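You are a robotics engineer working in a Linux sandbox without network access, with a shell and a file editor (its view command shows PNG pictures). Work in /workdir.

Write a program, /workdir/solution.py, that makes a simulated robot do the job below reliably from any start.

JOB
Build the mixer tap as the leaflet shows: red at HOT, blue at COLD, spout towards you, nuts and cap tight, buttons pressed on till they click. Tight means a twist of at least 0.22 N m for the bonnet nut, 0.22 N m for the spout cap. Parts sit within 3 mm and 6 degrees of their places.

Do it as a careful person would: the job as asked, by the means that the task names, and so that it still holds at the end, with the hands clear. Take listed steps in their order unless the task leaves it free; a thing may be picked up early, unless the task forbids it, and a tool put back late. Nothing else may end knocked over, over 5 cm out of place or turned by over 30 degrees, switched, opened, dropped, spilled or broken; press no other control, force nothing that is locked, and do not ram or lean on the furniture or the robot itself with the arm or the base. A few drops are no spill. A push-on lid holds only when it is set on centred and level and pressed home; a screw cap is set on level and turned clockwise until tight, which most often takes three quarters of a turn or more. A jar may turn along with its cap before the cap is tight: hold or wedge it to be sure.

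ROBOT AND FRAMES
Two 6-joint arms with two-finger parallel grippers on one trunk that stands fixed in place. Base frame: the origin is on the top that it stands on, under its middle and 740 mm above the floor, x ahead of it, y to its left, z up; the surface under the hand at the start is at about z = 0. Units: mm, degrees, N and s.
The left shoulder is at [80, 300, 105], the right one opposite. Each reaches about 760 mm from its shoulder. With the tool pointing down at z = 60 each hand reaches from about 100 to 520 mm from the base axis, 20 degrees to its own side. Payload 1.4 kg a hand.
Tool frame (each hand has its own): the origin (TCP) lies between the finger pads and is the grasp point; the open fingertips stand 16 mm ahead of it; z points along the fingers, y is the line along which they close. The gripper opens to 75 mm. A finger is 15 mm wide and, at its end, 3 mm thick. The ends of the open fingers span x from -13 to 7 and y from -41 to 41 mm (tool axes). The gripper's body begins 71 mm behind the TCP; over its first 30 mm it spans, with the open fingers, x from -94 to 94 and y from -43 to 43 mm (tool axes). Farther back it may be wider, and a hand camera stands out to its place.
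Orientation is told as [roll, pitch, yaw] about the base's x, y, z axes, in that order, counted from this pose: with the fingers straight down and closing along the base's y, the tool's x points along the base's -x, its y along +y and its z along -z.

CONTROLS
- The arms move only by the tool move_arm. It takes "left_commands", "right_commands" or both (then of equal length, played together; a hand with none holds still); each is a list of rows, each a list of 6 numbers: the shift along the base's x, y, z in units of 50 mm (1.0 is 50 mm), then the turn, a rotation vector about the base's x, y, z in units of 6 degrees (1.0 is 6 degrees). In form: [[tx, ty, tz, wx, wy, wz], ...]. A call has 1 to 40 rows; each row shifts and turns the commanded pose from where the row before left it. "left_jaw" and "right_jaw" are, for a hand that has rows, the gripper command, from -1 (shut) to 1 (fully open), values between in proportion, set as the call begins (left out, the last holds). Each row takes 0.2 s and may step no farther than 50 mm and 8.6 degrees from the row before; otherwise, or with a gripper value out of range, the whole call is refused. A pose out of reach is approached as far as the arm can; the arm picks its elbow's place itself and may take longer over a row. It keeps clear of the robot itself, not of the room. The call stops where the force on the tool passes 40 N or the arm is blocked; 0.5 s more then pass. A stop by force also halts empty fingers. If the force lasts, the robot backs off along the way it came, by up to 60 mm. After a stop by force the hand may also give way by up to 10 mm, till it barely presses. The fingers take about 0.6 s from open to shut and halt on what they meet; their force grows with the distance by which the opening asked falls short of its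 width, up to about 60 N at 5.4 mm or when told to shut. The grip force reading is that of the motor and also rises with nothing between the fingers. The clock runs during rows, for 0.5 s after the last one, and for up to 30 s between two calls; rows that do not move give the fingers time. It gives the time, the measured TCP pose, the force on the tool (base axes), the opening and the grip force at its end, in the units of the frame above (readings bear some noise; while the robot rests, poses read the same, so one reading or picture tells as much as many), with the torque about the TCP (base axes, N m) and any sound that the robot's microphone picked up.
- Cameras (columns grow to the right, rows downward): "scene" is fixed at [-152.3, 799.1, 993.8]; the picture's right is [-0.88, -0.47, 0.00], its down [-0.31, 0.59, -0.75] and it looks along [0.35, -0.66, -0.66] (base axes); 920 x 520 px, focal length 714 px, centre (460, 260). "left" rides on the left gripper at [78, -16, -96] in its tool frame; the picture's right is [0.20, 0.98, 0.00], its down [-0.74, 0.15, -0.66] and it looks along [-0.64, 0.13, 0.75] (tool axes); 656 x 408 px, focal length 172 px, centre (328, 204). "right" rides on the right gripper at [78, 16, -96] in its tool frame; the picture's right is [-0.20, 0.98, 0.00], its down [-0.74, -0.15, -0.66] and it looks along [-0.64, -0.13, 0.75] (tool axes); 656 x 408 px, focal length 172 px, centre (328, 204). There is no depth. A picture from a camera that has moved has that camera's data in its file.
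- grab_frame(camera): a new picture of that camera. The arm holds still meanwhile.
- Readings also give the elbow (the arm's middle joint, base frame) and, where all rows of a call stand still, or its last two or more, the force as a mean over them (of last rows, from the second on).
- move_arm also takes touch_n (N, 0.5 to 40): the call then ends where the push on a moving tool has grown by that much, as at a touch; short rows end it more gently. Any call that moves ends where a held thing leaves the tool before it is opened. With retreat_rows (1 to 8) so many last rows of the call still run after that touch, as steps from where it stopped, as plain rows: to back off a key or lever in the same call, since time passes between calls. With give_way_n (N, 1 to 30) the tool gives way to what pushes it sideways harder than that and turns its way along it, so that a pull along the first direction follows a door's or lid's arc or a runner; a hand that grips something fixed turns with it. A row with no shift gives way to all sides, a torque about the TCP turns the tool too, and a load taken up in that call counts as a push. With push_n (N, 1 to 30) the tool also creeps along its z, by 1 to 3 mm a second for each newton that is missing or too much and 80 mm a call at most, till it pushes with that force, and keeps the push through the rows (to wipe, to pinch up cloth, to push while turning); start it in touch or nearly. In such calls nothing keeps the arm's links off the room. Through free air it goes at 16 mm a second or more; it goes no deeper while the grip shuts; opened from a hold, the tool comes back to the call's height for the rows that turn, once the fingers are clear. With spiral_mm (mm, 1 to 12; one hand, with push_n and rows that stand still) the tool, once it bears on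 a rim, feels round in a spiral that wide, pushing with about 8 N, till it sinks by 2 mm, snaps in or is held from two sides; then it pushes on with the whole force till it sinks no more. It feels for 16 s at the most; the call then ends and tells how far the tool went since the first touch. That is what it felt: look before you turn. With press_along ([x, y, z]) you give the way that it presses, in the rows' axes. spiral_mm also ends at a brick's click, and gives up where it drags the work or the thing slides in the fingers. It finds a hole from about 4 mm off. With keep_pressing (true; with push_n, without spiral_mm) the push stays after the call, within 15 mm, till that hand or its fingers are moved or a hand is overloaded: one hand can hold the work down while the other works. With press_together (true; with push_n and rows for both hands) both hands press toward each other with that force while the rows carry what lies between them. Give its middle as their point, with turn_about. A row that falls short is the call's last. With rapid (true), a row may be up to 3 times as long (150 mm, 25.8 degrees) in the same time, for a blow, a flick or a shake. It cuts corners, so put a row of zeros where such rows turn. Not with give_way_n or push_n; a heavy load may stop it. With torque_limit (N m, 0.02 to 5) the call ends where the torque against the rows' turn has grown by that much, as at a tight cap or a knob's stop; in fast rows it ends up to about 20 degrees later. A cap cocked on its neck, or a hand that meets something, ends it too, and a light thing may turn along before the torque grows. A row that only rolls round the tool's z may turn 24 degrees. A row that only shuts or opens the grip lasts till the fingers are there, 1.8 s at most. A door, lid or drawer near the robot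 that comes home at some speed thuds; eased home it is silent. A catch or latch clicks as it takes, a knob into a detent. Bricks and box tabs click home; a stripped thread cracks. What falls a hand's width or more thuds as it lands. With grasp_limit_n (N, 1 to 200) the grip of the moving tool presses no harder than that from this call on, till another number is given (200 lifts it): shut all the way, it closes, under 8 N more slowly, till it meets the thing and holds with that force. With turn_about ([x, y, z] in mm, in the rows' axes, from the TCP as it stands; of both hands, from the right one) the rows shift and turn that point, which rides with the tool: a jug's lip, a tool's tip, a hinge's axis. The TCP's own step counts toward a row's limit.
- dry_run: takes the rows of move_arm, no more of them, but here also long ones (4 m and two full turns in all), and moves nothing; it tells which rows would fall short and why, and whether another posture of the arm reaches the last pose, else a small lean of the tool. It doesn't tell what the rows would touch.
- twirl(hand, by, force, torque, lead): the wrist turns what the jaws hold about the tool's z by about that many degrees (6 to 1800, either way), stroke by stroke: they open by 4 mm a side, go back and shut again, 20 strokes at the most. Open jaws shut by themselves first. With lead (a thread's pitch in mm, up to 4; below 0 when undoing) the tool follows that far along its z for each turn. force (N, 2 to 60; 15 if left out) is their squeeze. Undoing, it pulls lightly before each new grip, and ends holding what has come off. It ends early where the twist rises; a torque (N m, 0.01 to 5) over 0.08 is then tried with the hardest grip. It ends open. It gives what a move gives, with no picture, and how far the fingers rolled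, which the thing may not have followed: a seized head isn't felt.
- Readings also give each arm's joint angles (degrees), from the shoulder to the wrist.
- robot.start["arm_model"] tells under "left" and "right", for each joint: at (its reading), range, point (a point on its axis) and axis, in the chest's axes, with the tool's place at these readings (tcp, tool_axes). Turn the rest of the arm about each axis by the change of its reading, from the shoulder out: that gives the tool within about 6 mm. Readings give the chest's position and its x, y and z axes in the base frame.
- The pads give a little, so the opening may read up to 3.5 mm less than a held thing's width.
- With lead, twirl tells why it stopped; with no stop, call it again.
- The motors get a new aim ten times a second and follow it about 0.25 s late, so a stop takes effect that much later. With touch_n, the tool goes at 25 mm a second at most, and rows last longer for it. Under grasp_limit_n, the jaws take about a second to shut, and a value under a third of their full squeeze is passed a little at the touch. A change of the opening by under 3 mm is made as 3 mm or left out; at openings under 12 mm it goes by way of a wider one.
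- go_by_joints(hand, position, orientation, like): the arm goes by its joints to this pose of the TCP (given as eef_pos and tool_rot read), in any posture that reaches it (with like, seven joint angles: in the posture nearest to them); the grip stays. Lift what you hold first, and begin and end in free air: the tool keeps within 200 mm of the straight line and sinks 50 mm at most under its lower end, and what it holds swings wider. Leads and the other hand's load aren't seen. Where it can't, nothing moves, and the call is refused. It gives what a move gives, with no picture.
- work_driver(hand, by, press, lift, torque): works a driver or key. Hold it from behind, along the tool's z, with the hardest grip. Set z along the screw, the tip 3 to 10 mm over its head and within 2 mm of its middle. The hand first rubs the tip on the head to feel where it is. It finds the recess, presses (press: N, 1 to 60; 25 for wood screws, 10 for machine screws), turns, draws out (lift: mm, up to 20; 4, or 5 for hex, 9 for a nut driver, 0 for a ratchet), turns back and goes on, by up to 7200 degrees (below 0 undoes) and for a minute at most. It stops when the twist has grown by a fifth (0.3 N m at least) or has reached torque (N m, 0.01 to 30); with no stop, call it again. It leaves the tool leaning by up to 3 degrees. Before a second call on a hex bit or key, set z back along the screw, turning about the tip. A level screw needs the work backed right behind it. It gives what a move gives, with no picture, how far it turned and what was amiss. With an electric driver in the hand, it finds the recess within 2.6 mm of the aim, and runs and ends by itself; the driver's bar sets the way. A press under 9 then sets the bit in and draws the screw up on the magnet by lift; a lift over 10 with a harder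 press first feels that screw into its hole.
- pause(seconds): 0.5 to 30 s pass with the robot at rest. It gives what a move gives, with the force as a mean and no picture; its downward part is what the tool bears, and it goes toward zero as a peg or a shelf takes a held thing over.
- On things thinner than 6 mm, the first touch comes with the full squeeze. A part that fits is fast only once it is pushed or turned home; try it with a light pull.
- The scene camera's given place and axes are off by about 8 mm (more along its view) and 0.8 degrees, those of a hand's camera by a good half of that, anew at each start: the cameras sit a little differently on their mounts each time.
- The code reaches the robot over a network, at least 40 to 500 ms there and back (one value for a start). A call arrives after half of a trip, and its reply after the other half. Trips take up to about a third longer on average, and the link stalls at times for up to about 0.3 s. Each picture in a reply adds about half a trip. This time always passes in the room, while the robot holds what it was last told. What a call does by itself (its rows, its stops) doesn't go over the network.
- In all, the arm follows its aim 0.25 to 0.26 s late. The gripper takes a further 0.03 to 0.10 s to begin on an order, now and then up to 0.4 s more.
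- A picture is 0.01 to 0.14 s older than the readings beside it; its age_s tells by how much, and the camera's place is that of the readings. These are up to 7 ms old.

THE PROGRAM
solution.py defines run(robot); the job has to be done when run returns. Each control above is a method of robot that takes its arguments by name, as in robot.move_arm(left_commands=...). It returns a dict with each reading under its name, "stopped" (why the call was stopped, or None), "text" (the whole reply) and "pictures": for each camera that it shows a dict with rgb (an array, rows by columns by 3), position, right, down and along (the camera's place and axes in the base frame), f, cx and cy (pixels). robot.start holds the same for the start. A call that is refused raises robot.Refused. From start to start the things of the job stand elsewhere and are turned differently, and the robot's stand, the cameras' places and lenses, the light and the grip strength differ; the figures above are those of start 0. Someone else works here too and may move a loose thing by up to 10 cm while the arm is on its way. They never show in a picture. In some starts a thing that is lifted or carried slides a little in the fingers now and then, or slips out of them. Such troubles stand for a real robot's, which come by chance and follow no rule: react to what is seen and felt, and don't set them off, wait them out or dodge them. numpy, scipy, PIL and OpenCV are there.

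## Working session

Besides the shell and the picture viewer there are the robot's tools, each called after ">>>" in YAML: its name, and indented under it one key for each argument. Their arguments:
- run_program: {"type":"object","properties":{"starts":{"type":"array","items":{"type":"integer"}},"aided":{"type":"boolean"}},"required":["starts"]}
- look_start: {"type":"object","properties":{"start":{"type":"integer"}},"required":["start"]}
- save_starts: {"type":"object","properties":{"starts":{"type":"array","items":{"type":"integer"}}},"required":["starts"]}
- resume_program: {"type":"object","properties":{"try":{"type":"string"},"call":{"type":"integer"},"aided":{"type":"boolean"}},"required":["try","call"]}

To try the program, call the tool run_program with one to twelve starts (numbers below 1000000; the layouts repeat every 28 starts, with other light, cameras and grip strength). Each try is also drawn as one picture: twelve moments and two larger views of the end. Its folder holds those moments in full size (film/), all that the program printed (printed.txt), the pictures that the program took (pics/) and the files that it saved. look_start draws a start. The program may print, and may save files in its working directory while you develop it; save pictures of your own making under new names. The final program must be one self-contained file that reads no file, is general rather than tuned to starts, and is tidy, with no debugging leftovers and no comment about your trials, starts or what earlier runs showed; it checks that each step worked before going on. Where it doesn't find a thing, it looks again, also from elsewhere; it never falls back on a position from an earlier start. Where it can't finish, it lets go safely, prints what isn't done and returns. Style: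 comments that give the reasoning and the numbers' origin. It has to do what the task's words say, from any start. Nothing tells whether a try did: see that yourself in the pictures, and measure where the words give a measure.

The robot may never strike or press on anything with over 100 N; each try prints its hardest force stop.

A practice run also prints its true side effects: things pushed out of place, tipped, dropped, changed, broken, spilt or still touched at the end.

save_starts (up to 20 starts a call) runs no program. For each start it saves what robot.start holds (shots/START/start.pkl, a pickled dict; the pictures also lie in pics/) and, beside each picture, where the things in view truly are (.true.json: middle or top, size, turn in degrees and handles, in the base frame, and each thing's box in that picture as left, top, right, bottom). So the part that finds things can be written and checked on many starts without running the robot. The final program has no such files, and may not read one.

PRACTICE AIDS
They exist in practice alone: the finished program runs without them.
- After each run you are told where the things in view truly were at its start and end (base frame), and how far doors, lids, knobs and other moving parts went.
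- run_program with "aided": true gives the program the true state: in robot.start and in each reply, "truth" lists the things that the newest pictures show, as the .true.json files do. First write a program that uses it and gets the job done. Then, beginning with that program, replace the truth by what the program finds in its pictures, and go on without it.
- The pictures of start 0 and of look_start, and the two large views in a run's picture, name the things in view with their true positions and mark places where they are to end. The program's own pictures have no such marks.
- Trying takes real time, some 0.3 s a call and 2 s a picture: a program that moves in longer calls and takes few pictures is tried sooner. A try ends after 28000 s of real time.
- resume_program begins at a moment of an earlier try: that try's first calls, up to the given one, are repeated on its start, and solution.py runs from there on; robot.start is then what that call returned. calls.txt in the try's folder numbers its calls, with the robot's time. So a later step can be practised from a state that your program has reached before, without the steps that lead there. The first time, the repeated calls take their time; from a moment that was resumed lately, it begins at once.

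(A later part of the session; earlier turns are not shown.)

```bash
cd /workdir && cat src/10_base.py src/20_shapes.py src/25_parts.py
```

```text
"""Builds the mixer tap of the leaflet."""
import re
from functools import cached_property, lru_cache, partial
from itertools import product
from typing import NamedTuple

import cv2
import numpy as np
from scipy.spatial import ConvexHull
from scipy.spatial.transform import Rotation

UP = np.array([0.0, 0.0, 1.0])
RAD = np.pi / 180
TOOL_DOWN = np.diag([-1.0, 1.0, -1.0])  # the tool's axes at roll = pitch = yaw = 0
JOINTS = [0, 1, 3, 4, 5, 6]             # the third of the seven listed joints never moves


class Trouble(Exception):
    """A step did not work; the message says what is amiss."""


def turn(degrees):
    """The matrix of a rotation vector given in degrees."""
    angle = np.linalg.norm(degrees)
    if angle < 1e-9:
        return np.eye(3)
    x, y, z = np.asarray(degrees) / angle
    k = np.array([[0, -z, y], [z, 0, -x], [-y, x, 0]])
    return np.eye(3) + np.sin(angle * RAD) * k + (1 - np.cos(angle * RAD)) * k @ k


def turn_of(matrix):
    return Rotation.from_matrix(matrix).as_rotvec(degrees=True)


def unit(vector):
    return vector / (np.linalg.norm(vector) + 1e-9)


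def distance(points, a, b):
    """The least distance of some points from the straight line between a and b."""
    shares = np.clip((points - a) @ (b - a) / ((b - a) @ (b - a)), 0, 1)
    return np.linalg.norm(points - a - shares[:, None] * (b - a), axis=1).min()


def aligning(a, b):
    """The least rotation that takes the direction a to the direction b."""
    axis = np.cross(a, b)
    size = np.linalg.norm(axis)
    angle = np.arctan2(size, np.dot(a, b)) / RAD
    return turn(axis / size * angle if size > 1e-9 else [angle, 0, 0])


def attitude(yaw, lean=0.0):
    """Tool axes: fingers down, leaning about their closing line (tips away from the camera)."""
    return turn(yaw * UP) @ turn([0, -lean, 0]) @ TOOL_DOWN


def heading(axes):
    """Yaw of a frame's y axis, which for the tool is its closing line."""
    return np.arctan2(-axes[0, 1], axes[1, 1]) / RAD


def slant(axes):
    """Degrees by which a frame's z axis is off the vertical."""
    return np.arccos(np.clip(axes[2, 2], -1, 1)) / RAD


def upright(axes):
    return aligning(axes[:, 2], UP) @ axes


def wrapped(degrees):
    return (degrees + 180) % 360 - 180


def twists(axes, points):
    """6 x n: the motions (shift at the origin, spin) of one degree about each axis."""
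    spin = np.asarray(axes) * RAD
    return np.hstack([np.cross(points, spin), spin]).T


def free_twists(point, axes=np.eye(3)):
    """6 x 6: shifts of 1 mm along the axes, then turns of one degree about them."""
    return np.hstack([np.vstack([axes, np.zeros((3, 3))]), twists(axes.T, point)])


class Chain:
    """The arm as its motors believe it to be (robot.start["arm_model"])."""

    def __init__(self, model, chest):
        self.home = np.array(model["at"])[JOINTS]
        self.limits = np.array(model["range"])[JOINTS]
        self.points = np.array(model["point"])[JOINTS] + chest
        axes = np.array(model["axis"])[JOINTS]
        self.axes = axes / np.linalg.norm(axes, axis=1)[:, None]
        self.tcp = np.array(model["tcp"]) + chest
        self.tool = Rotation.from_matrix(np.array(model["tool_axes"]).T).as_matrix()

    def forward(self, q):
        """TCP, tool axes, and each joint's axis and a point on it."""
        spin, shift = np.eye(3), np.zeros(3)
        axes, points = np.empty((6, 3)), np.empty((6, 3))
        for i in range(6):
            axes[i], points[i] = spin @ self.axes[i], spin @ self.points[i] + shift
            spin = spin @ turn(self.axes[i] * (q[i] - self.home[i]))
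            shift = points[i] - spin @ self.points[i]
        return spin @ self.tcp + shift, spin @ self.tool, axes, points

    def inverse(self, p, R, q):
        """Joint angles for a pose by damped Newton steps from q, and whether they reach it."""
        for _ in range(30):
            at, tool, axes, points = self.forward(q)
            error = np.r_[p - at, 3 * turn_of(R @ tool.T)]  # a degree weighs as 3 mm
            if np.linalg.norm(error) < 0.02:
                return q, True
            jacobian = np.vstack([np.cross(axes, at - points).T * RAD, 3 * axes.T])
            step = np.linalg.solve(jacobian.T @ jacobian + 0.003 * np.eye(6), jacobian.T @ error)
            q = q + step * min(1.0, 25 / np.abs(step).max())
        return q, False

    def margin(self, q):
        """Degrees to the nearest end stop."""
        return min((q - self.limits[:, 0]).min(), (self.limits[:, 1] - q).min())


# ---------------------------------------------------------------------------- shapes

class Solid:
    """A convex lump that hides what lies behind it and stands in the hand's way."""

    def __init__(self, corners):
        self.corners = np.array(corners, float)
        self.hull = ConvexHull(self.corners)
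        self.planes = np.unique(self.hull.equations.round(4), axis=0)
        self.middle = self.corners.mean(0)
        self.radius = np.linalg.norm(self.corners - self.middle, axis=1).max()

    def surface(self, step=7):
        """Points all over the lump, about so many mm apart."""
        points = []
        for triangle in self.corners[self.hull.simplices]:
            n = int(np.ptp(triangle, axis=0).max() / step * 1.5) + 1
            shares = [(i, j, n - i - j) for i in range(n + 1) for j in range(n + 1 - i)]
            points.append(np.array(shares) @ triangle / n)
        points = np.vstack(points)
        kept = np.unique(np.floor(points / step), axis=0, return_index=True)[1]
        return np.vstack([self.corners, points[kept]])

    def hides(self, points, eye, grow):
        """Which lines of sight pass through the lump when it is grown by so many mm each."""
        rays, aim = eye - points, self.middle - eye
        miss = aim @ aim - (rays @ aim) ** 2 / (rays * rays).sum(1)
        near = np.flatnonzero(miss < (self.radius + 3) ** 2)
        hidden = np.zeros(len(points), bool)
        if len(near):
            normals = self.planes[:, :3].T
            slope = rays[near] @ normals + 1e-9
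            cut = (grow[near, None] - self.planes[:, 3] - points[near] @ normals) / slope
            enter = np.where(slope < 0, cut, 0).max(1)
            hidden[near] = np.maximum(enter, 0) < np.where(slope > 0, cut, 1).min(1)
        return hidden


def circle(radius, z, x=0.0, y=0.0, count=16, arc=(0, 360)):
    angles = (arc[0] + (arc[1] - arc[0]) * (np.arange(count) + 0.5) / count) * RAD
    return np.c_[x + radius * np.cos(angles), y + radius * np.sin(angles), np.full(count, z)]


class Shape:
    """A thing's edges, solids and colours in its own frame, z up from its foot.

    Edges of one patch number lie close together, so that a small error of the camera's
    pose shifts them in the picture as one; patch -1 serves only for the last, fine fit."""

    def __init__(self):
        self.marks = np.zeros((0, 7))  # point, tangent and patch of each edge sample
        self.rods, self.solids, self.skin = [], [], []

    def mark(self, points, tangents, patch):
        rows = np.c_[points, np.broadcast_to(tangents, points.shape), np.full(len(points), patch)]
        self.marks = np.vstack([self.marks, rows])
        return self

    def line(self, a, b, patch=-1, step=5):
        a, b = np.array(a, float), np.array(b, float)
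        length = np.linalg.norm(b - a)
        shares = np.linspace(0, 1, max(3, round(length / step)) + 2)[1:-1, None]
        return self.mark(a + (b - a) * shares, (b - a) / length, patch)

    def rim(self, radius, z, x=0.0, y=0.0, patch=0, arc=(0, 360)):
        count = max(4, round((6 + 1.5 * round(radius)) * (arc[1] - arc[0]) / 360))
        points = circle(radius, z, x, y, count, arc)
        return self.mark(points, np.cross(UP, points - (x, y, z)) / radius, patch)

    def rod(self, a, b, radius, end_radius=None, patch=0, outline=True):
        """A cylinder or cone; where its outline lies depends on the eye."""
        a, b = np.array(a, float), np.array(b, float)
        end_radius = end_radius or radius
        if outline:
            self.rods.append((a, b, radius, end_radius, patch))
        ring = circle(1, 0) @ aligning(UP, b - a).T
        return self.solid(np.vstack([a + radius * ring, b + end_radius * ring]))

    def drum(self, radius, foot, top, top_radius=None, x=0.0, y=0.0, patch=0, outline=True):
        return self.rod((x, y, foot), (x, y, top), radius, top_radius, patch, outline)

    def solid(self, corners):
        self.solids.append(Solid(corners))
        return self

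    def box(self, xs, ys, zs):
        return self.solid([(x, y, z) for x in xs for y in ys for z in zs])

    def paint(self, colour, points, weight=1.0):
        """These points have that colour; with a weight below zero, they have not."""
        self.skin += [(colour, np.array(point, float), weight / len(points)) for point in points]
        return self

    @cached_property
    def flesh(self):
        """Its colours however it lies; a round thing has those of its top all the way down."""
        levels = (1, 0.65, 0.3) if self.size < 40 else (1,)
        return [(colour, point * (1, 1, level), weight / len(levels))
                for colour, point, weight in self.skin for level in levels]

    @cached_property
    def middle(self):
        return self.marks[:, :3].mean(0)

    @cached_property
    def size(self):
        return np.linalg.norm(self.marks[:, :3] - self.middle, axis=1).mean()

    @cached_property
    def cloud(self):
        return np.vstack([solid.surface(7 if solid.radius < 80 else 12) for solid in self.solids])

    @cached_property
    def top(self):
        return self.cloud[:, 2].max()

    def lowest(self, R):
        return (self.cloud @ R[2]).min()

    def summit(self, p, R):
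        """The height that it reaches round its own axis when it has the pose p, R."""
        return p[2] + (self.cloud[np.linalg.norm(self.cloud[:, :2], axis=1) < 35] @ R[2]).max()

    def edges(self, eye):
        """The edge samples as seen from a point of the thing's frame, hidden ones too."""
        found = [self.marks]
        for a, b, radius, end_radius, patch in self.rods:
            length = np.linalg.norm(b - a)
            axis = (b - a) / length
            level = (eye - a) @ axis
            out = eye - a - level * axis
            gap = np.linalg.norm(out) + 1e-6
            cos = np.clip((radius + (end_radius - radius) * level / length) / gap, -1, 1)
            shares = np.linspace(0, 1, max(2, round(length / 4)) + 2)[1:-1, None]
            for sin in np.sqrt(1 - cos * cos) * np.array([-1, 1]):
                side = (cos * out + sin * np.cross(axis, out)) / gap
                along = b - a + (end_radius - radius) * side
                steady = np.r_[along / np.linalg.norm(along), patch]
                found.append(np.c_[a + radius * side + shares * along,
                                   np.tile(steady, (len(shares), 1))])
        return np.vstack(found)


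@lru_cache(None)
def hand_shape(side, opening):
    """The gripper in its tool frame, measured in its own camera's pictures.

    Each finger is a wedge on a bar, with a straight side towards the camera. The two differ a
    little, and the left gripper is the mirror image of the right one."""
    shape = Shape()
    for sign, (back_low, back_high), shoulder in ((-1, (-11.6, -46.9), (5.1, 24.0, -67.0)),
                                                  (1, (-15.1, -39.4), (7.0, 25.1, -59.0))):
        def at(x, out, z):
            return x, side * sign * (opening / 2 + out), z
        ridge = [at(7.5, 1.4, 15), at(7.2, 6.7, -13.2), at(6.1, 23.0, -49.1), at(*shoulder)]
        for a, b in zip(ridge, ridge[1:]):
            shape.line(a, b, patch=0 if sign < 0 else 1, step=3)
        shape.line(at(5.7, 0.3, 15.5), at(5.7, 2.3, 15.5), patch=0 if sign < 0 else 1)
        shape.line(at(back_low, 0, 8), at(back_high, 0, -40), patch=0 if sign < 0 else 1)
        back = [at(back_low, 0, 8), at(back_high, 0, -40), at(back_high, 8, -40)]
        tip = [at(x, out, 15.5) for x in (-7, 6.5) for out in (0, 2)]
        shape.solid(tip + back[:1] + ridge[:2] + [at(7, 0, -13), at(-27, 0, -13), at(-27, 4, -13)])
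        shape.solid(ridge[1:] + back[1:] + [at(7, 0, -13), at(-27, 0, -13), at(-27, 4, -13),
                                            at(7, 0, -68), at(-70, 0, -68), at(-70, 20, -68)])
        shape.solid([at(x, out, z) for x in (-96, -50) for out in (0, 25) for z in (-54, -70)])
    return shape.box((-94, 8), (-46, 46), (-200, -69))


# The parts' dimensions were measured by fitting these edges to calibrated pictures.
BOARD, SIDE_TOP, MIDDLE_TOP, PITCH = F(30.6), F(74.1), F(108.9), 100.0


def strip(xs, ys, z, counts=(2, 6)):
    return [(x, y, z) for x in np.linspace(*xs, counts[0]) for y in np.linspace(*ys, counts[1])]


def body_shape():
    """The board with its three posts: HOT at +y, the front at -x."""
    shape, wide, long = Shape(), F(41.2), F(148.6)
    shape.box((-wide, wide), (-long, long), (0, BOARD))
    shape.line((wide, -long, BOARD), (wide, long, BOARD), step=10)
    shape.line((-wide, -long, 0), (-wide, long, 0), step=10)
    outer = F(13.5)
    shape.rim(outer, MIDDLE_TOP).rim(F(7.7), MIDDLE_TOP).drum(F(13.1), BOARD, MIDDLE_TOP, patch=-1)
    near, far, inner, outer = F(-40.2), F(-29.2), F(69.9), F(130.4)
    for patch, sign, colour in ((1, 1, "red"), (4, -1, "blue")):
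        y = sign * PITCH
        shape.rim(F(14.6), SIDE_TOP, 0, y, patch).rim(F(9.5), SIDE_TOP, 0, y, patch)
        shape.drum(F(14.1), BOARD, SIDE_TOP, y=y, patch=patch)
        label = [(near, sign * inner, BOARD), (far, sign * inner, BOARD),
                 (far, sign * outer, BOARD), (near, sign * outer, BOARD)]
        for a, b in zip(label, label[1:] + label[:1]):
            shape.line(a, b, patch + 1, step=4)
        shape.rim(F(4.4), BOARD, -31, sign * 139, patch + 1).rim(F(4.4), BOARD, 31, sign * 139, patch + 2)
        shape.line((-wide, sign * long, BOARD), (wide, sign * long, BOARD), patch + 2)
        shape.paint(colour, strip((-38, -32), (sign * 76, sign * 124), BOARD), 0.45)
    return shape.paint("teak", strip((-20, 30), (-55, 55), BOARD), 0.1)


def plate_shape(colour, half, top, rim, holes):
    """A strip with round ends and a hole for each post."""
    shape = Shape()
    for patch, y in enumerate((0, PITCH, -PITCH)):
        shape.rim(holes[patch > 0], top, 0, y, patch)
    for patch, sign in ((1, 1), (2, -1)):
        shape.rim(rim, top, 0, sign * (half - rim), patch, arc=(90 - 90 * sign, 270 - 90 * sign))
        shape.line((sign * rim, -PITCH, top), (sign * rim, PITCH, top))
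    shape.solid(np.vstack([circle(rim, z, 0, y) for z in (0, top) for y in (half - rim, rim - half)]))
    shape.paint(colour, [(0, y, top) for y in (0, PITCH, -PITCH)], -0.3)
    shape.paint(colour, strip((-35, 35), (-110, 110), top) + [(0, 138, top), (0, -138, top)], -0.7)
    return shape.paint(colour, strip((-21, 21), (-110, 110), top, (2, 12)))


def round_shape(colour, radius, top, rim, hole=None, mouth=None):
    """An upright cylinder whose top face has the radius rim, perhaps with a hole in it, which
    has the radius mouth underneath."""
    shape = Shape().rim(rim, top).drum(radius, 0, top - max(0, radius - rim), outline=top > 12)
    shape.rim(radius, 0)
    if hole:
        shape.rim(hole, top).rim(mouth or hole, 0)
    shape.paint(colour, circle(1, top, count=3), -0.3 if hole else 0.3)
    shape.paint(colour, circle(1.3 * radius + 3, top), -1)
    return shape.paint(colour, circle((rim + (hole or 0)) / 2, top, count=10))


def cartridge_shape(colour):
    radius, shoulder = F(9.5), F(27.6)
    shape = Shape().drum(radius, 0, shoulder).rim(radius, 0).rim(F(9.3), shoulder)
    shape.drum(F(4.7), shoulder, 65).rim(F(5.0), F(65.1))
    return shape.paint(colour, circle(7, shoulder, count=10), 1.3).paint("brass", circle(2, 65), 0.3)


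def button_shape(colour):
    """A chamfered cap."""
    radius, brim = F(10.0), F(9.0)
    shape = Shape().rim(radius, brim).rim(F(7.1), 12).rim(F(9.7), 0)
    shape.solid(np.vstack([circle(radius, 0), circle(radius, brim), circle(7.2, 12)]))
    return shape.paint(colour, circle(5, 12, count=10)).paint(colour, circle(15, 12), -1)


def cap_shape():
    """Chrome with a tall chamfer; its side mirrors the table and hardly shows."""
    radius, brim, rim, top = F(20.4), F(13.0), F(17.9), F(19.1)
    shape = Shape().rim(rim, top).rim(radius, brim).rim(radius, 0)
    shape.solid(np.vstack([circle(radius, 0), circle(radius, brim), circle(rim, top)]))
    return shape.paint("pale", circle(9, top, count=10), 1.3).paint("pale", circle(29, top), -1)


def spout_shape():
    """The hub stands at the origin; the tube runs along -x, where it is to point."""
    top, radius, tube, reach = F(32.6), F(20.4), F(8.9), F(-152.4)
    shape = Shape().rim(radius, top).rim(F(14.2), top).drum(radius, 0, top).rim(F(20.0), 0).rim(F(14.2), 0)
    path = [(-22, 0, F(17.4)), (-70, 0, F(31.8)), (-120, 0, F(51.5)), (-145, 0, F(53.7))]
    for a, b, patch in zip(path, path[1:], (0, 1, 2)):
        shape.rod(a, b, tube, patch=patch)
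    shape.drum(F(11.1), 28, 41, x=reach, patch=2).rim(F(11.3), F(39.7), x=reach, patch=2, arc=(80, 280))
    core = np.vstack([np.linspace(a, b, 3, endpoint=False) for a, b in zip(path, path[1:])])[1:]
    beside = [point + 22 * np.roll(side, 1) for point in core[1::3] for side in circle(1, 0, count=8)]
    shape.flesh = Shape().paint("pale", core, 0.7).paint("pale", beside, -0.5).paint(
        "pale", circle(15, top / 2, count=4), 0.3).skin
    shape.paint("pale", [(-50, 0, 33), (-95, 0, 48), (-125, 0, 60), (-140, 0, 60)], 0.4)
    shape.paint("teak", strip((-120, -35), (-20, 20), -2, (6, 2)), 0.4)  # its cradle
    shape.paint("pale", circle(4, top, count=4), -0.5)
    return shape.paint("pale", circle(17, top, count=8), 0.5)


SHAPES = {
    "body": body_shape(),
    "base plate": plate_shape("dark", F(127.6), 5, F(27.2), (F(14.0), F(15.1))),
    "deck cover": plate_shape("pale", F(128.6), 16, F(28.0), (F(14.1), F(15.0))),
    "valve seat": round_shape("dark", F(9.2), 10, F(9.4), F(4.0)),
    "hot cartridge": cartridge_shape("red"),
    "cold cartridge": cartridge_shape("blue"),
    "bonnet nut": round_shape("brass", F(19.3), 14, F(18.5), F(5.8), F(14.8)),
    "bell cover": round_shape("pale", F(26.0), 33, F(21.1), F(7.4), F(23.0)),
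    "tap knob": round_shape("white", F(20.7), 24, F(19.5), F(5.7)),
    "hot button": button_shape("red"),
    "cold button": button_shape("blue"),
    "diverter": round_shape("brass", F(7.5), 29, F(6.9)),
    "bearing ring": round_shape("dark", F(20.4), 8, F(20.6), F(14.0)),
    "spout": spout_shape(),
    "spout cap": cap_shape(),
}

# What some parts are laid out on, in the part's frame; it stays behind as an obstacle.
PROPS = {
    "base plate": Shape().box((-21, 21), (-58, 58), (-14, 0)),
    "spout": Shape().box((-172, 23), (-22, 22), (-8, 0)).box((-170, -136), (-19, 19), (0, 28)),
    **dict.fromkeys(("hot cartridge", "cold cartridge", "diverter"), Shape().drum(30, -6, 11)),
}
```

```bash
cd /workdir && cat src/40_room.py src/50_arm.py
```

```text
# ---------------------------------------------------------------------------- obstacles

def outline(points):
    """The cells' polygon under some points, as OpenCV draws it with four fraction bits."""
    return cv2.convexHull(((points[:, :2] - CORNER) / CELL * 16)[:, ::-1].round().astype(np.int32))


def disc(radius):
    cells = np.arange(-int(radius / CELL), int(radius / CELL) + 1) * CELL
    return (np.hypot(*np.meshgrid(cells, cells)) <= radius + 0.5).astype(np.uint8)


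def relief(things, ground=None, apart_from=None):
    """The height of the things' tops over each cell, but for solids near an upright axis."""
    heights = np.zeros(GRID.shape[:2], np.float32) if ground is None else ground.copy()
    lumps = [solid.corners @ thing.R.T + thing.p for thing in things for solid in thing.shape.solids]
    drawn = np.zeros_like(heights)
    for corners in sorted(lumps, key=lambda corners: corners[:, 2].max()):
        if apart_from is None or np.linalg.norm(corners[:, :2] - apart_from[:2], axis=1).max() > 33:
            cv2.fillConvexPoly(drawn, outline(corners), float(corners[:, 2].max()), shift=4)
    return np.maximum(heights, drawn)


def under(heights, points):
    """The values of a map (or of several) under some points."""
    cells = np.clip(((points[..., :2] - CORNER) / CELL).round().astype(int), 0, (len(XS) - 1, len(YS) - 1))
    return heights[..., cells[..., 0], cells[..., 1]]


def gap(shape, p, R, heights):
    """How far a shape with the pose p, R floats above a relief."""
    points = shape.cloud @ R.T + p
    return (points[:, 2] - under(heights, points)).min()


def furniture(search, things):
    """Heights of all that is not a part, wherever no picture shows the table's wood, and the
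    y of the wall on the right."""
    looks = list(search.looks("wood", at_height(GRID, 0)))
    seen = sum(weight > 0.03 for _, weight in looks)
    wood = np.max([share * (weight > 0.03) for share, weight in looks], 0) > 0.4
    wood = cv2.morphologyEx(wood.astype(np.uint8), cv2.MORPH_CLOSE, disc(3)) > 0
    parts = cv2.dilate(relief(things), disc(14)) > 0
    other = cv2.morphologyEx((~wood & ~parts & (seen > 0)).astype(np.uint8), cv2.MORPH_OPEN, disc(5))
    heights = 40 * other.astype(np.float32)  # the pads and plates that lie about are lower
    # Walls stand 10 mm beyond the table's right and back edges.
    right = YS[np.argmax(wood[(XS > 130) & (XS < 480)].mean(0) > 0.4)]
    back = XS[::-1][np.argmax(wood[::-1, (YS > 130) & (YS < 330)].mean(1) > 0.4)]
    heights[(GRID[..., 0] > back) | (GRID[..., 1] < right)] = 0
    heights[(GRID[..., 0] > back + 10) | (GRID[..., 1] < right - 10)] = 900
    # The leaflet covers the table from its foot to the back, and leans back by 0.64 mm a mm.
    covered = ~wood[(XS > back - 90) & (XS < back - 30)]
    span = cv2.morphologyEx((covered.mean(0) > 0.8).astype(np.uint8), cv2.MORPH_OPEN, np.ones((80, 1)))
    span = (span.ravel() > 0) & (YS > right) & (YS < 250)
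    if span.any():
        foot = XS[::-1][np.argmax(wood[::-1, span].mean(1) > 0.5)]
        slope = np.clip(8 + (XS - foot) / 0.64, 0, 270) * (XS > foot)
        heights[:, span] = np.maximum(heights[:, span] * (XS <= foot)[:, None], slope[:, None])
    for y in (300, -300):  # the arms' own bases; Arm.reaches keeps clear of what is higher
        heights[np.linalg.norm(GRID - (60, y), axis=2) < 42] = 60
    return relief(search.scene.props, heights), right - 10


class Obstacles:
    """A height map, grown by several margins, that clouds of points are tried against."""
    MARGINS = (0, 2, 5, 9, 15)

    def __init__(self, heights):
        self.heights = heights
        grown = [cv2.dilate(heights, disc(margin)) for margin in self.MARGINS]
        self.grown = np.array([h + margin * 0.7 * (h > 0) for h, margin in zip(grown, self.MARGINS)])

    def lifts(self, points):
        """For each margin: how far the points would have to rise to keep it."""
        return (under(self.grown, points) - points[:, 2]).max(1)

    def clearance(self, points):
        """The widest margin that the points keep, or -1 if they touch something."""
        return max([-1] + [m for m, lift in zip(self.MARGINS, self.lifts(points)) if lift <= 0])


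# ---------------------------------------------------------------------------- moving

@lru_cache(None)
def hand_cloud(side, opening):
    """Points all over the hand; a finger's slanted back touches things sooner than it seems to."""
    camera = Solid([(x, side * y, z) for x in (60, 98) for y in (2, 34) for z in (-125, -78)])
    back = [(-13, 0, 13), (-13, 2, 13), (-85, 0, -54), (-85, 25, -54), (-45, 0, -54), (-45, 20, -54)]
    backs = [Solid([(x, sign * (opening / 2 + out), z) for x, out, z in back]) for sign in (1, -1)]
    return np.vstack([hand_shape(side, opening).cloud, camera.surface(10), *(solid.surface() for solid in backs)])


def row(pose, next_pose):
    """The row of move_arm that leads from one pose to the next."""
    return np.r_[(next_pose[0] - pose[0]) / 50, turn_of(next_pose[1] @ pose[1].T) / 6]


class Arm(Model):
    """Moves the tool to true poses: the model turns them into the readings to aim for."""
    # Degrees by which friction leaves each joint short of its aim.
    FRICTION = np.array([0.1, 0.1, 0.1, 0.4, 0.5, 0.45])
    # dry_run objects where the hand comes this near to the shoulder's axis or to the upper arm's.
    SHOULDER, UPPER_ARM = 49, 22

    def __init__(self, robot, scene, name):
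        super().__init__(scene, robot.start, name)
        self.robot, self.scene = robot, scene
        self.order = self.read  # the pose last commanded; rows are steps from it
        self.in_step = False    # whether that is known exactly: a stop leaves it anywhere near
        self.load = self.gripped = self.taken_from = None
        self.clicks = 0
        self.reply = robot.start
        self.wall = -np.inf     # y of the wall on the right, once it has been seen

    def bearing(self, p):
        x, y, _ = p - self.chain.points[0]
        return np.arctan2(y, x) / RAD

    def joints_for(self, p, R, margin):
        """The joint readings at which the tool truly has this pose; None if out of reach."""
        tilt, shift = self.stand()
        bearing = self.bearing(p)
        seed = np.array([bearing, 20, 75, 65, 90, wrapped(bearing - heading(R))])
        q, reached = self.chain.inverse(tilt.T @ (p - shift), tilt.T @ R, seed)
        q = q - self.bent(q - self.bent(q)[0])[0]
        return q if reached and self.chain.margin(q) > margin and q[2] > 15 else None

    def reaches(self, p, R, margin, opening=75):
        """Whether a pose is so many degrees within the joints' ranges, with the hand off the
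        robot and the arm off the wall."""
        q = self.joints_for(p, R, margin)
        # The elbow is straight at 14 degrees; near that, the soft arm steers badly.
        if q is None or q[2] < 35 + 5 * margin:
            return False
        at, tool, axes, (base, shoulder, elbow, pitch, yaw, _) = self.chain.forward(q)
        points = hand_cloud(self.side, opening) @ tool.T + at
        # The joints' housings reach 55 mm from their axes; the yaw motor sticks out by 65 mm.
        rightmost = min(elbow[1] - 55, pitch[1] - 55, (yaw - 22 * self.side * axes[4])[1] - 42)
        return (rightmost + self.errors[self.SHIFT][1] > self.wall + 10 + 2 * margin
                and np.linalg.norm((p - base * (1, -1, 1))[:2]) > 190  # room for the other arm
                and distance(points, shoulder * (1, 1, 0), shoulder) > self.SHOULDER + margin / 3
                and distance(points, shoulder, elbow) > self.UPPER_ARM)

    def allowed(self, poses, lead_in=()):
        """Whether the arm's own control would let it pass these poses. Asked only near its base,
        where reaches() is not exact."""
        if min(np.linalg.norm((p - self.chain.points[0])[:2]) for p, _ in poses) > 190:
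            return True
        if any(self.joints_for(*pose, margin=-2) is None for pose in poses):
            return False
        lead_in = [pose for pose in lead_in if self.joints_for(*pose, margin=0) is not None]
        orders = [self.order] + self.orders(lead_in + poses[::-(len(poses) // 40 + 1)][::-1])
        rows = [step.tolist() for step in map(row, orders, orders[1:])]
        try:
            text = self.robot.dry_run(**{self.name + "_commands": rows})["text"]
        except self.robot.Refused:  # too long a way to be judged
            return True
        return all(int(number) <= len(lead_in) for number in re.findall(r"row (\d+)", text))

    def may_visit(self, poses):
        """The same for poses that are come at from open space, with 3 mm to spare."""
        foot, (p, R) = self.chain.points[0] * (1, 1, 0), poses[0]
        out = unit((p - foot) * (1, 1, 0))
        lead_in = (foot + 260 * out + 100 * UP, attitude(self.bearing(p))), (p + 60 * out, R)
        return self.allowed([(p - 3 * out, R) for p, R in poses], lead_in)

    def call(self, control, **arguments):
        try:
            self.reply = getattr(self.robot, control)(**arguments)
        except self.robot.Refused as refusal:
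            raise Trouble(f"{control} was refused ({refusal})") from refusal
        self.note(self.reply)
        self.listen(self.reply)
        return self.reply

    def listen(self, reply):
        sounds = [line for line in reply["text"].splitlines() if "heard" in line]
        self.clicks += any("snap" in line or "click" in line for line in sounds)

    def lose_step(self):
        self.order, self.in_step = self.read, False

    def send(self, poses, rest=2, opening=None, **options):
        """Commands a list of poses, one a row, then rests for some rows; tells what stopped it."""
        rows, poses = [], [self.order] + poses
        for step in map(row, poses, poses[1:]):
            count = int(max(np.linalg.norm(step[:3]), np.linalg.norm(step[3:]) * 6 / 8.4) / 0.98) + 1
            rows += [(step / count).tolist()] * count
        rows += [[0.0] * 6] * rest
        if opening is not None:
            options[self.name + "_jaw"] = float(np.clip(opening / 37.5 - 1, -1, 1))
        for first in range(0, len(rows), 40):
            reply = self.call("move_arm", **{self.name + "_commands": rows[first:first + 40]}, **options)
            stopped = reply["stopped"] or ("out of reach" if "out of reach" in reply["text"] else None)
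            if self.load and ("left the tool" in reply["text"] or self.opening < self.gripped / 2):
                part, self.load = self.load, None
                part.lose()
                self.lose_step()
                raise Trouble(f"the {part.name} slipped out of the fingers")
            if stopped:
                self.lose_step()
                return stopped
        self.order = poses[-1]
        return None

    def orders(self, poses):
        """What to command for some true poses, leading each joint by its friction."""
        last, orders = self.q, []
        for p, R in poses:
            q = self.joints_for(p, R, margin=-2)
            if q is None:
                raise Trouble(f"the {self.name} hand cannot reach {p.round()}")
            if np.abs(q - last).max() > 1e-6 or not orders:
                lead = self.FRICTION * np.tanh((q - last) / 0.15)
            ordered = np.clip(q + lead, *(self.chain.limits + (0.3, -0.3)).T)
            orders.append(self.chain.forward(ordered)[:2])
            last = q
        return orders

    def follow(self, poses, rest=2, **options):
        return self.send(self.orders(poses), rest, **options)

    def go(self, poses, **options):
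        """Follows poses through free air; where the arm ends up then tells what was commanded."""
        stopped = self.follow(poses, **options)
        if stopped:
            raise Trouble(f"the {self.name} hand was stopped on its way ({stopped})")
        missed = self.q - self.joints_for(*poses[-1], margin=-9)
        ordered = self.chain.inverse(*self.order, self.q)[0]
        self.order = self.chain.forward(ordered + missed * (0.3 if self.in_step else 0.9))[:2]
        self.in_step = True

    def rise(self, height, rest=2):
        self.go(self.line(self.p + height * UP, self.R, min(10, height / 2.5)), rest=rest)

    def touch(self, p, R, force):
        """Goes slowly towards a pose until the push on the tool has grown by so many N."""
        step = min(5, np.linalg.norm(p - self.p) / 4 + 0.5)
        return self.follow(self.line(p, R, step), touch_n=force) is not None

    def push(self, force, rows, **options):
        """Presses straight down; the arm's own control then decides what is commanded."""
        self.send([], rest=rows, push_n=force, press_along=[0, 0, -1], **options)
        self.lose_step()

    def settle(self, p, R, within=0.5, tries=3):
        """Corrects the pose until the fingertips are near enough to it."""
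        for _ in range(tries):
            off = self.p - p + 12 * (self.R - R)[:, 2]
            if np.linalg.norm(off * (1, 1, 0.6)) < within:
                break
            self.go(self.line(p, R, 15))

    def line(self, p, R, step, start=None):
        """Poses on the straight way to a pose, step mm or a quarter as many degrees apart."""
        p0, R0 = start or (self.p, self.R)
        spin = turn_of(R @ R0.T)
        count = int(max(np.linalg.norm(p - p0), 4 * np.linalg.norm(spin)) / step) + 1
        return [(p0 + (p - p0) * k / count, turn(spin * k / count) @ R0) for k in range(1, count + 1)]

    def route(self, p, R, obstacles, opening=None):
        """Up, across above the obstacles, and down to a pose. If need be, the way bows out
        towards the middle of the table, and the hand does its turning there."""
        opening = min(75, 2 * np.ceil(max(self.opening, opening or 0) / 2))
        yaws = [self.bearing(at) + wrapped(heading(axes) - self.bearing(at))
                for at, axes in ((self.p, self.R), (p, R))]
        first, last = turn(-yaws[0] * UP) @ self.R, turn(-yaws[1] * UP) @ R
        spin = turn_of(last @ first.T)
        length = max(np.linalg.norm((p - self.p)[:2]), 4 * abs(yaws[1] - yaws[0]), 4 * np.linalg.norm(spin))
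        inwards = ((290, -150 * self.side, 0) - (p + self.p) / 2) * (1, 1, 0)
        # At least 45 mm up, over any part that was moved unnoticed; at 90, over the shoulder.
        for bow, (begin, end), floor in product((0, 40, 90), ((0, 1), (0, 0.6), (0.4, 1), (0.3, 0.7)), (45, 90)):
            shares = np.linspace(0, 1, int((length + 2 * bow) / (end - begin) / 14) + 2)[:, None]
            places = self.p + (p - self.p) * shares + bow * np.sin(np.pi * shares) * unit(inwards)
            levels = [turn((yaws[0] + (yaws[1] - yaws[0]) * s) * UP) @ turn(spin * s) @ first
                      for s in np.interp(shares[:, 0], (begin, end), (0, 1))]
            poses = self.crossing(places, levels, floor, obstacles, opening)
            if poses:
                # A pose that is given twice lets the lagging arm catch up at a corner.
                up = self.line(np.r_[self.p[:2], poses[0][0][2]], poses[0][1], 25)
                way = up + up[-1:] + poses[2:-1:2] + poses[-1:] * 2 + self.line(p, R, 20, poses[-1])
                if self.allowed(way):
                    return way
        raise Trouble(f"the {self.name} hand finds no way to {p.round()}")

    def crossing(self, places, levels, floor, obstacles, opening):
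        """Lifts poses clear of the obstacles, or gives None. Where the wrist cannot point down
        at that height, the hand leans outwards."""
        cloud = hand_cloud(self.side, opening)
        if self.load:
            cloud = np.vstack([cloud, self.load.shape.cloud @ self.load.R.T + self.load.p])
        bearings = [turn(self.bearing(at) * UP) for at in places]
        apart = np.abs(np.subtract.outer(*[np.arange(len(places))] * 2))
        leans = np.zeros(len(places))
        for _ in range(14):
            axes = [turn(-lean * way[:, 1]) @ level for way, level, lean in zip(bearings, levels, leans)]
            needs, kept = [], []
            for at, tool in zip(places, axes):
                points = cloud @ tool.T + at
                lifts = [lift for lift in obstacles.lifts(points) if lift < 200]  # more is a wall
                needs.append(at[2] + max([floor - points[:, 2].min(), *lifts]))
                kept.append(len(lifts))
            if min(kept) < max(1, min(3, kept[0], kept[-1])) and min(kept[1:]) < 3:
                return None
            needs = cv2.dilate(np.array(needs), np.ones((5, 1))).ravel()
            needs[0], needs[-1] = max(needs[0], places[0, 2]), max(needs[-1], places[-1, 2])
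            tops = np.minimum(np.maximum.accumulate(needs), np.maximum.accumulate(needs[::-1])[::-1])
            poses = [(np.r_[at[:2], top], tool) for at, top, tool in zip(places, tops, axes)]
            short = np.array([self.joints_for(*pose, margin=0.5) is None for pose in poses])
            if not short.any():
                return poses if all(self.reaches(*pose, 0, opening) for pose in poses[2:-2]) else None
            leans = np.max(leans + 4 * short - 3 * apart, 1)
        return None

    def look(self):
        reply = self.robot.grab_frame(camera=self.name)
        self.listen(reply)
        view = View(self, reply["pictures"][self.name])
        nudge = 0.4 * (view.tcp - self.read[0])  # each reading has its own noise, so only in part
        self.bias, self.read = self.bias + nudge, (self.read[0] + nudge, self.read[1])
        self.scene.absorb(view)
        return view
```

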